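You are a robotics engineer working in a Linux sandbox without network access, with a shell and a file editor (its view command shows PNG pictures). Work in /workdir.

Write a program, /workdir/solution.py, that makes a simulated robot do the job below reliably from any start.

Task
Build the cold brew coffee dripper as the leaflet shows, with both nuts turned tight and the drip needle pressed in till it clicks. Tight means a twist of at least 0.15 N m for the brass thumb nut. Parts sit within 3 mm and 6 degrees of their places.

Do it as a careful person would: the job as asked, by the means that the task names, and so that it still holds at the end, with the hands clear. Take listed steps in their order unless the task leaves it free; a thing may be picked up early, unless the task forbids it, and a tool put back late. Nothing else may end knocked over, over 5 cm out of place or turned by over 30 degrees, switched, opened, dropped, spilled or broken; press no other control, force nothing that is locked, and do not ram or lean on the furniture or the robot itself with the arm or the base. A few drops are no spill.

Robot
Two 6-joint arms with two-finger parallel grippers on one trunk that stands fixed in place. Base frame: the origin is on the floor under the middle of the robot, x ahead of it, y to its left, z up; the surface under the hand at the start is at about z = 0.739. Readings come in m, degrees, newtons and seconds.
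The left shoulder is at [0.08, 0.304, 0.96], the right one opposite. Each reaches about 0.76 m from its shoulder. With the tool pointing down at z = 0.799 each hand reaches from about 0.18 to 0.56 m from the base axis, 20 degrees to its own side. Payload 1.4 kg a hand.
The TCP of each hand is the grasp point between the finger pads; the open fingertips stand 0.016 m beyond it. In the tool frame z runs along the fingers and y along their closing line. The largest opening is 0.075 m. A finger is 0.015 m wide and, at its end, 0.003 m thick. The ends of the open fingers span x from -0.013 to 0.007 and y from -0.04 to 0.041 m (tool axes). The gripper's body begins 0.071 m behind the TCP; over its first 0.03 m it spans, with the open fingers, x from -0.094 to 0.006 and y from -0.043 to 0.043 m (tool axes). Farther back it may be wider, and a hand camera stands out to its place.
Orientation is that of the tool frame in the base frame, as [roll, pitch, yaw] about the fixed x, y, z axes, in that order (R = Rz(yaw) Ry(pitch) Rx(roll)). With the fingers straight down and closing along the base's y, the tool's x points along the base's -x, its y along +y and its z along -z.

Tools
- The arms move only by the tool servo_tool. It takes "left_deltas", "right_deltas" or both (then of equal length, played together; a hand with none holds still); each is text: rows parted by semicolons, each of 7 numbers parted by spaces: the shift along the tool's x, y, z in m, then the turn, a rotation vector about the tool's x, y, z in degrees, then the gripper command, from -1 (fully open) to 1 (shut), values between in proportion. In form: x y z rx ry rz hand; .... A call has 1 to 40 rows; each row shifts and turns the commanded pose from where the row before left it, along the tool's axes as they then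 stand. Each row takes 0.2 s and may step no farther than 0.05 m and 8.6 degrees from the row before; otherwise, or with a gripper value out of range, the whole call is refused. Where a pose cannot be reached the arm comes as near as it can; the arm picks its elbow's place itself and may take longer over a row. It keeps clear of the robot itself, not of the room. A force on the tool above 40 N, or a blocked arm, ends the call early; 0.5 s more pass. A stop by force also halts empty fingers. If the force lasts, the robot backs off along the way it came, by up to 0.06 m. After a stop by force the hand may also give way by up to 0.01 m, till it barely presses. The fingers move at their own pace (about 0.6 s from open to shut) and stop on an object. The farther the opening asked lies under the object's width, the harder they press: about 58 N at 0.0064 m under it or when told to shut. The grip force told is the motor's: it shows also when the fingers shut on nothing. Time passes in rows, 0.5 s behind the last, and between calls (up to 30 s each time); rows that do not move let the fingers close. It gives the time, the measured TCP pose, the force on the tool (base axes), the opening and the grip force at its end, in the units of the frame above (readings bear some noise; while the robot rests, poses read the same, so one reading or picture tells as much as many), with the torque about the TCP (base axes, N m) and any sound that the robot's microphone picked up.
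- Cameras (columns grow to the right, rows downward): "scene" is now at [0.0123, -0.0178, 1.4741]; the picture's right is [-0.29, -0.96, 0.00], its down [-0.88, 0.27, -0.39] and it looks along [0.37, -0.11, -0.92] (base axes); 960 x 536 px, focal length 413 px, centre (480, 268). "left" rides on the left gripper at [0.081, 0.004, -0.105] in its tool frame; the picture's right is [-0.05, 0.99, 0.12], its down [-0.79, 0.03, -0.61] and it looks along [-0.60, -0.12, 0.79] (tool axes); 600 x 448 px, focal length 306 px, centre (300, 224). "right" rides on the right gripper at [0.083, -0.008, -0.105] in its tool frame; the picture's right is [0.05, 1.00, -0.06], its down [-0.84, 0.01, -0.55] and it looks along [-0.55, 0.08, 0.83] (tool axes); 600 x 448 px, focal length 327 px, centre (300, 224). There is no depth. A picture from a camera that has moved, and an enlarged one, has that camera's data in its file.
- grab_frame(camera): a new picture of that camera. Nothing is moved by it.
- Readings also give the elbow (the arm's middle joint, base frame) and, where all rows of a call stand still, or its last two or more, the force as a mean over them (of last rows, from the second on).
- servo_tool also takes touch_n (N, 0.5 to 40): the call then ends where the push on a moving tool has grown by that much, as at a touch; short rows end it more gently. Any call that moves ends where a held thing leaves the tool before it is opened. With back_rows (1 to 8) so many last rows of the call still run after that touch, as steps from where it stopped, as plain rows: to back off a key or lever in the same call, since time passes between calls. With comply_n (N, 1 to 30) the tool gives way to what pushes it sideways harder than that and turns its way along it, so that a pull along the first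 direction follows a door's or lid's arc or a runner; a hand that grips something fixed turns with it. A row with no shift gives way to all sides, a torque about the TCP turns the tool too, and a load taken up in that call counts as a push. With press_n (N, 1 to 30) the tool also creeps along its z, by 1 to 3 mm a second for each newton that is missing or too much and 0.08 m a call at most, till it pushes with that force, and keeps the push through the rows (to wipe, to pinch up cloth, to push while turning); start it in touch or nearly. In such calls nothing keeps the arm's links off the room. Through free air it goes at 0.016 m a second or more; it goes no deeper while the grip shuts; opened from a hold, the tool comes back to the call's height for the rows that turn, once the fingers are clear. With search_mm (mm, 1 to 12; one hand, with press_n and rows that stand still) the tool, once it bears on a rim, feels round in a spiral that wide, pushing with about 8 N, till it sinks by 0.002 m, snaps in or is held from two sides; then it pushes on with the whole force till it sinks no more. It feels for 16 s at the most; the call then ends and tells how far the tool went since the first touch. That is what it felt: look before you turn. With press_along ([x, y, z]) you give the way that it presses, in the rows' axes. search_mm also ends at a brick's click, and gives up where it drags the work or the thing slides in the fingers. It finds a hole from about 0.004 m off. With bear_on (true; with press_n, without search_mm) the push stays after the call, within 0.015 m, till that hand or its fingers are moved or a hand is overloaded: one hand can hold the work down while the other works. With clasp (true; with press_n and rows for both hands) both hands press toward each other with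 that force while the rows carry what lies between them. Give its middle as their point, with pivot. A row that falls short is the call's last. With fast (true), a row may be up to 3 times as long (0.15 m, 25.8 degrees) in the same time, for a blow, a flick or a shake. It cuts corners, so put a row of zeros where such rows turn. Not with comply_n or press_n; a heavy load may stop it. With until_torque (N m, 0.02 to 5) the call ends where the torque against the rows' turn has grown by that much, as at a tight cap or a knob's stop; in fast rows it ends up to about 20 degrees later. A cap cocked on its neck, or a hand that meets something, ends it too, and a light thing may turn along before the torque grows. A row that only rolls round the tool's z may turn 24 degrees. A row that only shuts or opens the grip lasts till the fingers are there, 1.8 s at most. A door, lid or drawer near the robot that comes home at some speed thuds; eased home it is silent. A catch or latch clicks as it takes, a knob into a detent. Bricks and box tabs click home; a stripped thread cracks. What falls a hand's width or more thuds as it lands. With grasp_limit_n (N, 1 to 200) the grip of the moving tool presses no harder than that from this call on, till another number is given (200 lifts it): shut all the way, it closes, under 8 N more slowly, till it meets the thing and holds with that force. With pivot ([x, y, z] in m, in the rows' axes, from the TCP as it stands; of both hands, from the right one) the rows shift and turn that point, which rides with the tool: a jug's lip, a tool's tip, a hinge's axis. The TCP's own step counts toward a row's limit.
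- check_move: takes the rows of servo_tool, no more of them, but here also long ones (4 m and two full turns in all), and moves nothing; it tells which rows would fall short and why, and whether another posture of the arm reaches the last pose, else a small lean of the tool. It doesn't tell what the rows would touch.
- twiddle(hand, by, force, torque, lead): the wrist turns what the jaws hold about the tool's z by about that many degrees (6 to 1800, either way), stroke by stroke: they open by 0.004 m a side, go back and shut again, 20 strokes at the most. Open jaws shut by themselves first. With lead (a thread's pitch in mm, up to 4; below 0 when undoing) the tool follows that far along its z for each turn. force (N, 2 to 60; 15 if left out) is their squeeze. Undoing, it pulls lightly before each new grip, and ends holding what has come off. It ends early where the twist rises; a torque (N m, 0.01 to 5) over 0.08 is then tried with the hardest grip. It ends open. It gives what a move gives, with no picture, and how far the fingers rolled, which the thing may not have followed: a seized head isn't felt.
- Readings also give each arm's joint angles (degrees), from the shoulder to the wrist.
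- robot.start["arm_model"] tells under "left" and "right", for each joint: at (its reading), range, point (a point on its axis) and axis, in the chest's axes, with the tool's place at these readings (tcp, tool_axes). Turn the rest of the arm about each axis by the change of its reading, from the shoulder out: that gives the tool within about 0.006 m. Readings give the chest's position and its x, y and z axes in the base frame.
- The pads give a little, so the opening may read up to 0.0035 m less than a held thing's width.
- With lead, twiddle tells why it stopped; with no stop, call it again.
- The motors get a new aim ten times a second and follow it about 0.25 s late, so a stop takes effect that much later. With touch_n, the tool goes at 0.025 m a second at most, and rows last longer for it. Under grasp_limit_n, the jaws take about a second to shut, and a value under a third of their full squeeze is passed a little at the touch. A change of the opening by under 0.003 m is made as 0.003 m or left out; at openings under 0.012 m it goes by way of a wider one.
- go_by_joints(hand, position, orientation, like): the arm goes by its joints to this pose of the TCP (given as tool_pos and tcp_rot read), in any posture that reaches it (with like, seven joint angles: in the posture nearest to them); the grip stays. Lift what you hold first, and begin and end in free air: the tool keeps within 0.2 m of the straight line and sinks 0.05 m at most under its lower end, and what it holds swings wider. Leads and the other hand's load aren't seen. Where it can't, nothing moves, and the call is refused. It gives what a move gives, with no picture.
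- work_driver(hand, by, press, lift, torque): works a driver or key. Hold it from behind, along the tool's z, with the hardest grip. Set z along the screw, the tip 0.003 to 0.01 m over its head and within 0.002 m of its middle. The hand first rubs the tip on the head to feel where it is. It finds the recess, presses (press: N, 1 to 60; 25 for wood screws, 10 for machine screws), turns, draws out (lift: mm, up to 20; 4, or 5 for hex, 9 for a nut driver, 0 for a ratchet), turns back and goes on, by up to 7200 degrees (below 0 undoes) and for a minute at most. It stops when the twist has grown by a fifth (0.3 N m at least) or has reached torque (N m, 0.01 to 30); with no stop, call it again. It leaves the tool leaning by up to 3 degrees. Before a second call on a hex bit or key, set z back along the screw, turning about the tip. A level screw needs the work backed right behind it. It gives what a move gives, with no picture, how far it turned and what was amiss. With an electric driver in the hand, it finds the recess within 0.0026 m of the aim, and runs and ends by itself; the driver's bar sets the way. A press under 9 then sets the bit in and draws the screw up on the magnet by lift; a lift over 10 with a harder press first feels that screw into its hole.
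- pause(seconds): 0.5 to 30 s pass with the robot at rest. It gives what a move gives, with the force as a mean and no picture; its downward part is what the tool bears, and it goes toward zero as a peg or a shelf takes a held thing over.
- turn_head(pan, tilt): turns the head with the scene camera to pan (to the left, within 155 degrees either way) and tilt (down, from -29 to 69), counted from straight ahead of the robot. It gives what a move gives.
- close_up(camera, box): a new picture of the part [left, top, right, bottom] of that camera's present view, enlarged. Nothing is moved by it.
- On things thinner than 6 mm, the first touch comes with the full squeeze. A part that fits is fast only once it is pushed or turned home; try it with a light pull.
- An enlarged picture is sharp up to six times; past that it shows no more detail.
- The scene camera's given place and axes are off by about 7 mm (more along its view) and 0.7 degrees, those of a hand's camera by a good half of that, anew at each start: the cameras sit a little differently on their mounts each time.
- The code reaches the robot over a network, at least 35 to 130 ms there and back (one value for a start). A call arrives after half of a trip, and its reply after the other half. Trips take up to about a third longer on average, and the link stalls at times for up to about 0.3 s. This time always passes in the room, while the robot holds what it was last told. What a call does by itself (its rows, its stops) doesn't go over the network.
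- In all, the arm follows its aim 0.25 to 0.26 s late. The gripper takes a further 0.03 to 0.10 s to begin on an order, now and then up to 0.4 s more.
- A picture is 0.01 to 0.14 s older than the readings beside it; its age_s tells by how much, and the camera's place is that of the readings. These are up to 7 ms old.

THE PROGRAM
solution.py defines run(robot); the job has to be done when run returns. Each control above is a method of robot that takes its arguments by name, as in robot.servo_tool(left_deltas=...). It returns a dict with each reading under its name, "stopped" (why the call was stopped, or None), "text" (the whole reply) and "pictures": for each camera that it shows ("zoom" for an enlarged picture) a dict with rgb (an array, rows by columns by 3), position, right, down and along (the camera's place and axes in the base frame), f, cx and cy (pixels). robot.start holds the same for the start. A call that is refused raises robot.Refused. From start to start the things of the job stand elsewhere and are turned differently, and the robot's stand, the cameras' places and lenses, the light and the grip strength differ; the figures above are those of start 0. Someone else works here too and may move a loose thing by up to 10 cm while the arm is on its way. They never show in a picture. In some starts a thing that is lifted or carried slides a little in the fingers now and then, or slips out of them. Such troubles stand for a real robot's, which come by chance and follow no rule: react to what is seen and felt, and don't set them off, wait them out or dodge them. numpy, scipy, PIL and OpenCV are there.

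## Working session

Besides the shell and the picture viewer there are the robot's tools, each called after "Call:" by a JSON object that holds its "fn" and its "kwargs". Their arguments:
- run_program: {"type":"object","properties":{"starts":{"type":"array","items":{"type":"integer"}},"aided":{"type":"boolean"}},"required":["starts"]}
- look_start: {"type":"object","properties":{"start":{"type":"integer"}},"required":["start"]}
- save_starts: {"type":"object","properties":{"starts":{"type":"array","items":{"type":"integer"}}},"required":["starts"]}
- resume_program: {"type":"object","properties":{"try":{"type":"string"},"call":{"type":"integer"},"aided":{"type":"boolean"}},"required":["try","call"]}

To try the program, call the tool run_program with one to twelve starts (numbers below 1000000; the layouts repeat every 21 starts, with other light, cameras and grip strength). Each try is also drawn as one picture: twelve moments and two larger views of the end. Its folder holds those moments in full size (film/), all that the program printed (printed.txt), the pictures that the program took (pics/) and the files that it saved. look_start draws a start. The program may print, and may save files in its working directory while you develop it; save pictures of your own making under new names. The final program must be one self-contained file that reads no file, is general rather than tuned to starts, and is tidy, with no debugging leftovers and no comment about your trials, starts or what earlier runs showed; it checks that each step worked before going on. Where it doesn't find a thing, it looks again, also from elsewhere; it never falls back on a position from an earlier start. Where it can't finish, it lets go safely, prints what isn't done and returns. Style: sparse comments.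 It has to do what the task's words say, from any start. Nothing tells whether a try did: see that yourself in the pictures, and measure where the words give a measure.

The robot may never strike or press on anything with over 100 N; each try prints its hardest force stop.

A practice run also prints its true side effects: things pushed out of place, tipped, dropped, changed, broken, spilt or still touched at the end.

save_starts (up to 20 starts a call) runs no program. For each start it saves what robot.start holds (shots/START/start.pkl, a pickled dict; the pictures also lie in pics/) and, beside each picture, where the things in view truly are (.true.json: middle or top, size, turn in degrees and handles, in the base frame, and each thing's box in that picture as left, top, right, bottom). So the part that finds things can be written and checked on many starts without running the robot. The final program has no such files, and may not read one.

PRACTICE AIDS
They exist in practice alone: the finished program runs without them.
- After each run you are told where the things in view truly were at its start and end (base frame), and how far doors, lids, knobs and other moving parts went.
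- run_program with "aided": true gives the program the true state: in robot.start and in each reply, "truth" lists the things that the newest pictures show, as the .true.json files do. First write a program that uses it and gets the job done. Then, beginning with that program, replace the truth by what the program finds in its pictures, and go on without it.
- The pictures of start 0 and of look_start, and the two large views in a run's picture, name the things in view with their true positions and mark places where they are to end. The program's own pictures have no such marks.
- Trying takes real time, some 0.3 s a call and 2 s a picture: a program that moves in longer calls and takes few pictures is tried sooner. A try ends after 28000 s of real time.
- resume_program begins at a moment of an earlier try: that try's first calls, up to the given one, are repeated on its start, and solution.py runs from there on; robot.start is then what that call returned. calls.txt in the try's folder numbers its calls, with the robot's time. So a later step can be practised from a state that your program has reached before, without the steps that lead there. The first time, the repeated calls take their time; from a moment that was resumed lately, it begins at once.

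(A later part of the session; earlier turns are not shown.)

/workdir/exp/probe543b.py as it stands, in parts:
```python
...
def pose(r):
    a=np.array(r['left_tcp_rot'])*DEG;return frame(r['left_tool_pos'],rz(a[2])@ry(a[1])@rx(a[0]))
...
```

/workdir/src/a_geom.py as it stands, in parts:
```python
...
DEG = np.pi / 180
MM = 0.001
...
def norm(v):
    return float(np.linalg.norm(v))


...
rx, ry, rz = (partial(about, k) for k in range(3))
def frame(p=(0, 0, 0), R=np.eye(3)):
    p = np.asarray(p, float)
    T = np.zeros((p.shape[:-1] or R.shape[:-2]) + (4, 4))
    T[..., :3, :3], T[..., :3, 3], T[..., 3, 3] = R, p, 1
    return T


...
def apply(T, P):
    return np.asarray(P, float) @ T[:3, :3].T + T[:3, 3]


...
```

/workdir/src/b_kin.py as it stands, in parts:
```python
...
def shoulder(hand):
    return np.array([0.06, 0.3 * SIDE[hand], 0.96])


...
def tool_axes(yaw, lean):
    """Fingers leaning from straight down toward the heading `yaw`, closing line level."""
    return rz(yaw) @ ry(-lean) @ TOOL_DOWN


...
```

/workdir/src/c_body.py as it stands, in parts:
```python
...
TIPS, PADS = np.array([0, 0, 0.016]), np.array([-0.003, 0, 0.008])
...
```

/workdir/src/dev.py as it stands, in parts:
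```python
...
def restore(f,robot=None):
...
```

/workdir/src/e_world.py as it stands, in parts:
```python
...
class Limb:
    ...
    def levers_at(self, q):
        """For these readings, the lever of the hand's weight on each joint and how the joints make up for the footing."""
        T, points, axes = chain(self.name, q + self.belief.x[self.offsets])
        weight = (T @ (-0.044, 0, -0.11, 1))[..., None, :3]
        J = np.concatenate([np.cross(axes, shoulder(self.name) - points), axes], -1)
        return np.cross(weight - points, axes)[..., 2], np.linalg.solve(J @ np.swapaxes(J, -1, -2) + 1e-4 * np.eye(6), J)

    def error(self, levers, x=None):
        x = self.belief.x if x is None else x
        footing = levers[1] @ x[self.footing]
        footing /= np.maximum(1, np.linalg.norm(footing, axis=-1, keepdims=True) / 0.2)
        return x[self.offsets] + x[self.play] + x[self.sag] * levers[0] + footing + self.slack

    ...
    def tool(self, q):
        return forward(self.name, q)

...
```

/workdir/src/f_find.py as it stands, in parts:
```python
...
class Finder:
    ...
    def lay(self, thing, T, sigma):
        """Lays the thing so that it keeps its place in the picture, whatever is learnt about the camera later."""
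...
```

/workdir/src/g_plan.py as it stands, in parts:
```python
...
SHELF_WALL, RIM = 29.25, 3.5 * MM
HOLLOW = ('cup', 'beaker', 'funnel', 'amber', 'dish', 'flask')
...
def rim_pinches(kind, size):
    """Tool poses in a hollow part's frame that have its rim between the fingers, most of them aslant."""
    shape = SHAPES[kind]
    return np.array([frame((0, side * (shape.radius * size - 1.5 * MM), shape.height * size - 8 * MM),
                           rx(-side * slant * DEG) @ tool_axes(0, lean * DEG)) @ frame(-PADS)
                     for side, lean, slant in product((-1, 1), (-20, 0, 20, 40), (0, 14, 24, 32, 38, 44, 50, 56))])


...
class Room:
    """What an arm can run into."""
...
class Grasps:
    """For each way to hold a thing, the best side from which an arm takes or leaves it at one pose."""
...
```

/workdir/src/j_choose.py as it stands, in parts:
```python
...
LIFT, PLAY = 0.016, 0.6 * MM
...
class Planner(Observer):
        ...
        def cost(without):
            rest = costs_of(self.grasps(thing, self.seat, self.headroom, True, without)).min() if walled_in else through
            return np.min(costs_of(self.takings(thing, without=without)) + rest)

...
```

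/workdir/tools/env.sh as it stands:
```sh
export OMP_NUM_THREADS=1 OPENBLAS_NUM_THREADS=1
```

```bash
cd /workdir && cmp solution.py exp/clean_062.py && echo same; ls runs/062_start594 runs/062_start594/film; cat runs/062_start598/calls.txt | awk '{printf "%s:%s:%s ", $1,$2,substr($4,1,2)} END{print ""}' | fold -w 230 | tail -14; ls runs/062_start598/pics | grep png | tail -140 | tr '\n' ' '
```

```text
same
runs/062_start594:
calls.txt
film
film.png
pics
printed.txt
solution.py

runs/062_start594/film:
00_0s.png
01_54s.png
02_97s.png
03_140s.png
04_203s.png
05_281s.png
06_445s.png
07_610s.png
08_803s.png
09_940s.png
10_1106s.png
11_1251s.png
174:236.7:se 175:237.9:se 176:239.5:se 177:241.7:se 178:241.7:cl 179:241.8:cl 180:247.0:se 181:247.1:cl 182:247.1:cl 183:248.2:se 184:249.4:se 185:249.5:cl 186:249.5:cl 187:251.7:se 188:252.7:se 189:254.0:se 190:261.8:se 191:261.9
:cl 192:261.9:cl 193:263.4:se 194:265.4:se 195:265.5:cl 196:265.6:cl 197:268.0:se 198:268.0:cl 199:268.1:cl 200:270.1:se 201:271.7:se 202:273.3:se 203:274.9:se 204:276.4:se 205:277.8:se 206:277.9:cl 207:277.9:cl 208:284.4:se 209:2
84.4:cl 210:284.5:cl 211:285.7:se 212:288.1:se 213:289.6:se 214:291.0:se 215:295.2:se 216:295.2:cl 217:295.3:cl 218:296.9:se 219:298.9:se 220:298.9:cl 221:299.0:cl 222:301.6:se 223:301.7:cl 224:301.7:cl 225:304.3:se 226:304.4:cl 2
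27:304.4:cl 228:307.0:se 229:307.1:cl 230:307.1:cl 231:309.3:se 232:310.7:se 233:312.3:se 234:313.8:se 235:315.2:se 236:316.8:se 237:318.1:se 238:318.2:cl 239:318.3:cl 240:324.8:se 241:330.4:se 242:330.4:cl 243:330.5:cl 244:332.1:
pa 245:332.9:go 246:333.6:go 247:339.2:se 248:339.3:gr 249:339.4:cl 250:339.4:cl 251:339.5:cl 252:339.6:cl 253:339.7:cl 254:339.7:cl 255:341.1:cl 256:349.3:pa 257:350.0:go 258:350.8:go 259:350.9:gr 260:350.9:cl 261:351.0:cl 262:35
1.1:cl 263:351.2:cl 264:351.2:cl 265:351.3:cl 266:352.8:cl 267:362.3:pa 268:363.0:go 269:363.8:go 270:363.9:gr 271:363.9:cl 272:364.0:cl 273:364.1:cl 274:364.2:cl 275:364.2:cl 276:364.3:cl 277:365.7:cl 278:375.6:pa 279:376.4:go 28
0:377.1:go 281:377.2:gr 282:377.3:cl 283:377.3:cl 284:377.4:cl 285:377.5:cl 286:377.6:cl 287:377.6:cl 288:381.1:cl 289:390.6:pa 290:391.4:go 291:392.2:go 292:392.2:gr 293:392.3:cl 294:392.4:cl 295:392.4:cl 296:392.5:cl 297:392.6:c
l 298:392.7:cl 299:396.1:cl 300:405.8:pa 301:406.6:go 302:407.4:go 303:407.4:gr 304:407.5:cl 305:407.6:cl 306:407.7:cl 307:407.7:cl 308:407.8:cl 309:407.9:cl 310:411.0:cl 311:420.4:pa 312:421.2:go 313:422.0:go 314:422.0:gr 315:422
.1:cl 316:422.2:cl 317:422.2:cl 318:422.3:cl 319:422.4:cl 320:422.5:cl 321:425.6:cl 322:435.1:pa 323:435.9:go 324:436.6:go 325:436.7:gr 326:436.8:cl 327:436.9:cl 328:436.9:cl 329:437.0:cl 330:437.1:cl 331:437.2:cl 332:440.4:cl 333
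:449.8:pa 334:450.6:go 335:451.4:go 336:451.4:gr 337:451.5:cl 338:451.6:cl 339:451.6:cl 340:451.7:cl 341:451.8:cl 342:451.9:cl 343:455.3:cl 344:465.2:pa 345:465.9:go 346:466.7:go 347:466.8:gr 348:466.9:cl 349:466.9:cl 350:467.0:cl
 351:467.1:cl 352:467.2:cl 353:467.2:cl 354:470.6:cl 355:480.4:pa 356:481.2:go 357:482.0:go 358:482.0:gr 359:482.1:cl 360:482.2:cl 361:482.2:cl 362:482.3:cl 363:482.4:cl 364:482.5:cl 365:485.1:cl 366:493.8:pa 367:494.5:go 368:495.
3:go 369:495.3:gr 370:495.4:cl 371:495.5:cl 372:495.6:cl 373:495.6:cl 374:495.7:cl 375:495.8:cl 376:499.1:cl 377:508.3:pa 378:509.0:go 379:509.8:go 380:509.9:gr 381:509.9:cl 382:510.0:cl 383:510.1:cl 384:510.2:cl 385:510.2:cl 386:
510.3:cl 387:513.1:cl 388:522.1:pa 389:522.8:go 390:523.6:go 391:523.7:gr 392:523.8:cl 393:523.8:cl 394:523.9:cl 395:524.0:cl 396:524.0:cl 397:524.1:cl 398:527.5:cl 399:536.7:pa 400:537.5:go 401:538.3:go 402:538.3:gr 403:538.4:cl 
404:538.5:cl 405:538.5:cl 406:538.6:cl 407:538.7:cl 408:538.8:cl 409:541.9:cl 
225_zoom.png 226_zoom.png 234_zoom.png 235_zoom.png 237_zoom.png 238_zoom.png 245_zoom.png 246_zoom.png 249_zoom.png 250_zoom.png 252_zoom.png 253_zoom.png 255_zoom.png 256_zoom.png 258_zoom.png 259_zoom.png 268_zoom.png 269_zoom.png 273_zoom.png 274_zoom.png 279_scene.png 280_zoom.png 281_zoom.png 282_zoom.png 283_zoom.png 284_zoom.png 285_zoom.png 286_zoom.png 290_scene.png 291_zoom.png 292_zoom.png 293_zoom.png 294_zoom.png 295_zoom.png 296_zoom.png 297_zoom.png 301_scene.png 302_zoom.png 303_zoom.png 304_zoom.png 305_zoom.png 306_zoom.png 307_zoom.png 308_zoom.png 312_scene.png 313_zoom.png 314_zoom.png 315_zoom.png 316_zoom.png 317_zoom.png 318_zoom.png 319_zoom.png 323_scene.png 324_zoom.png 325_zoom.png 326_zoom.png 327_zoom.png 328_zoom.png 329_zoom.png 330_zoom.png 334_scene.png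 335_zoom.png 336_zoom.png 337_zoom.png 338_zoom.png 339_zoom.png 340_zoom.png 341_zoom.png 345_scene.png 346_zoom.png 347_zoom.png 348_zoom.png 349_zoom.png 350_zoom.png 351_zoom.png 352_zoom.png 356_scene.png 357_zoom.png 358_zoom.png 359_zoom.png 360_zoom.png 361_zoom.png 362_zoom.png 363_zoom.png 367_scene.png 368_zoom.png 369_zoom.png 370_zoom.png 371_zoom.png 372_zoom.png 373_zoom.png 374_zoom.png 378_scene.png 379_zoom.png 380_zoom.png 381_zoom.png 382_zoom.png 383_zoom.png 384_zoom.png 385_zoom.png 389_scene.png 390_zoom.png 391_zoom.png 392_zoom.png 393_zoom.png 394_zoom.png 395_zoom.png 396_zoom.png 400_scene.png 401_zoom.png 402_zoom.png 403_zoom.png 404_zoom.png 405_zoom.png 406_zoom.png 407_zoom.png 411_scene.png 412_zoom.png 413_zoom.png 414_zoom.png 415_zoom.png 416_zoom.png 417_zoom.png 418_zoom.png 422_scene.png 423_zoom.png 424_zoom.png 425_zoom.png 426_zoom.png 427_zoom.png 428_zoom.png 429_zoom.png 433_scene.png 434_zoom.png 435_zoom.png 436_zoom.png 437_zoom.png 438_zoom.png 439_zoom.png 440_zoom.png 
```

View /workdir/runs/062_start598/film.png

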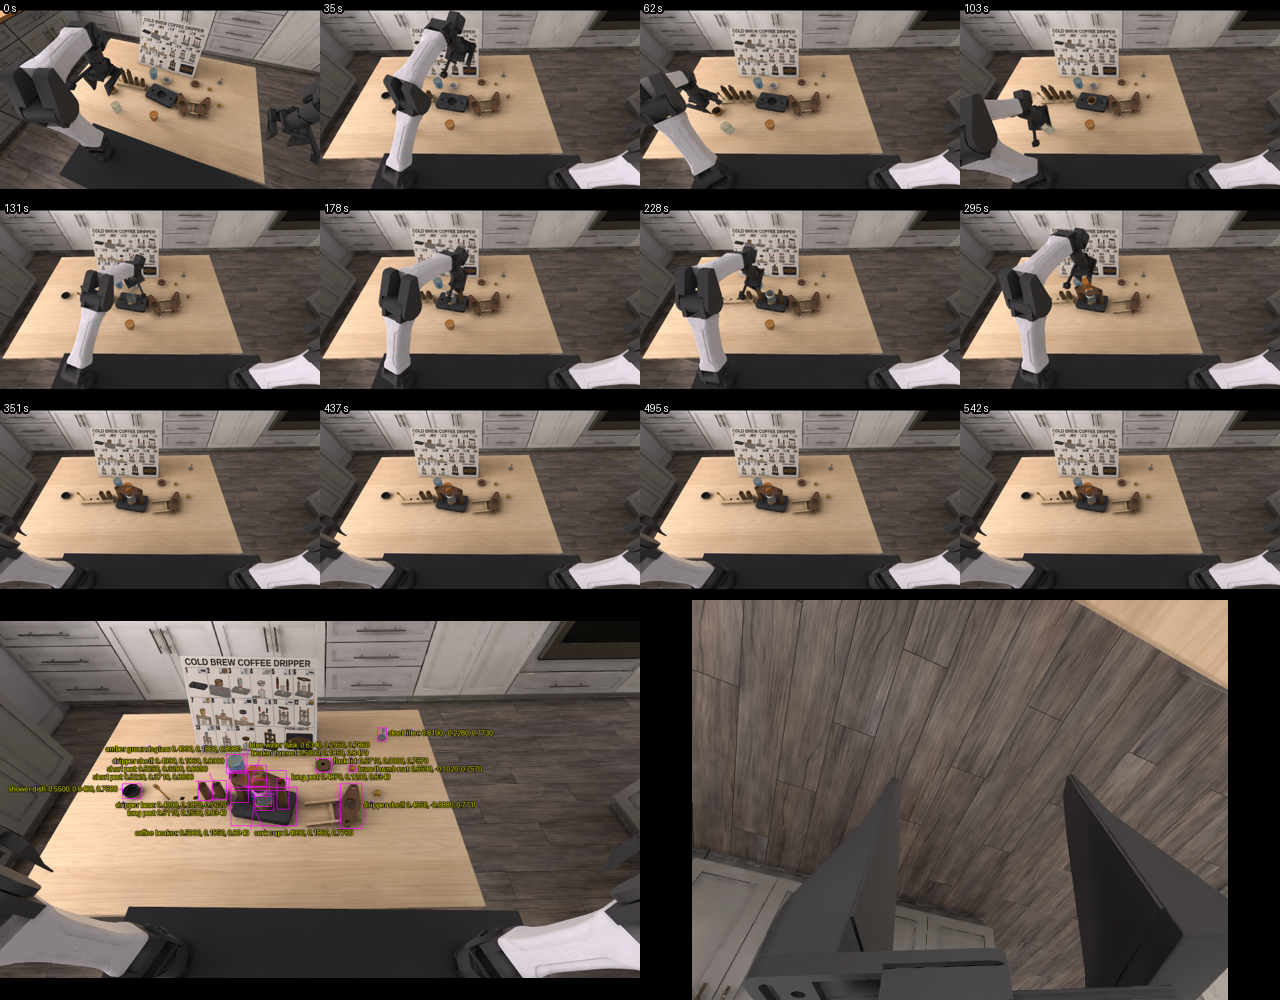

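View /workdir/runs/062_start594/film.png

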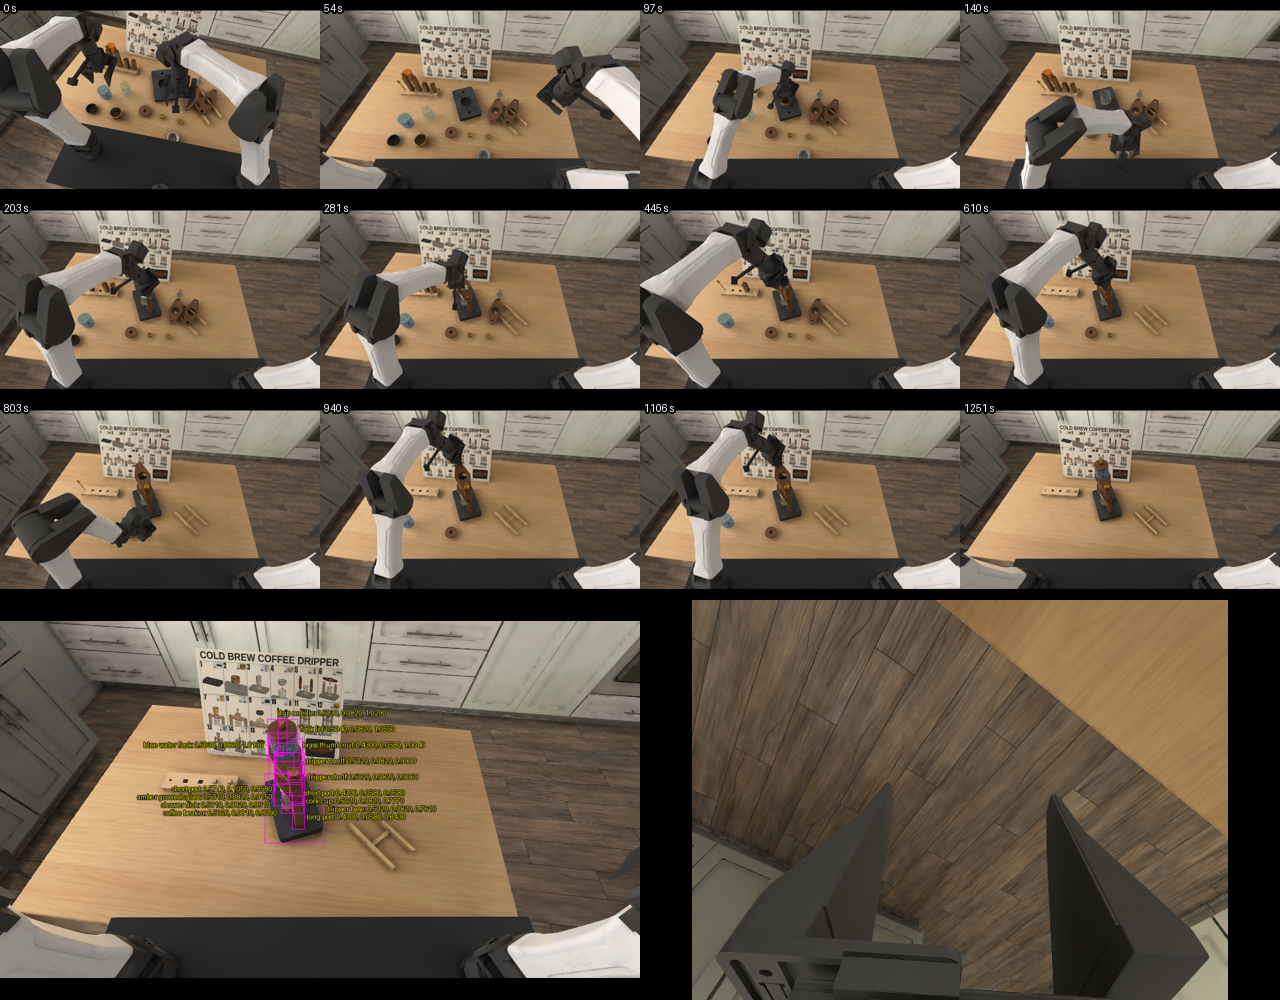

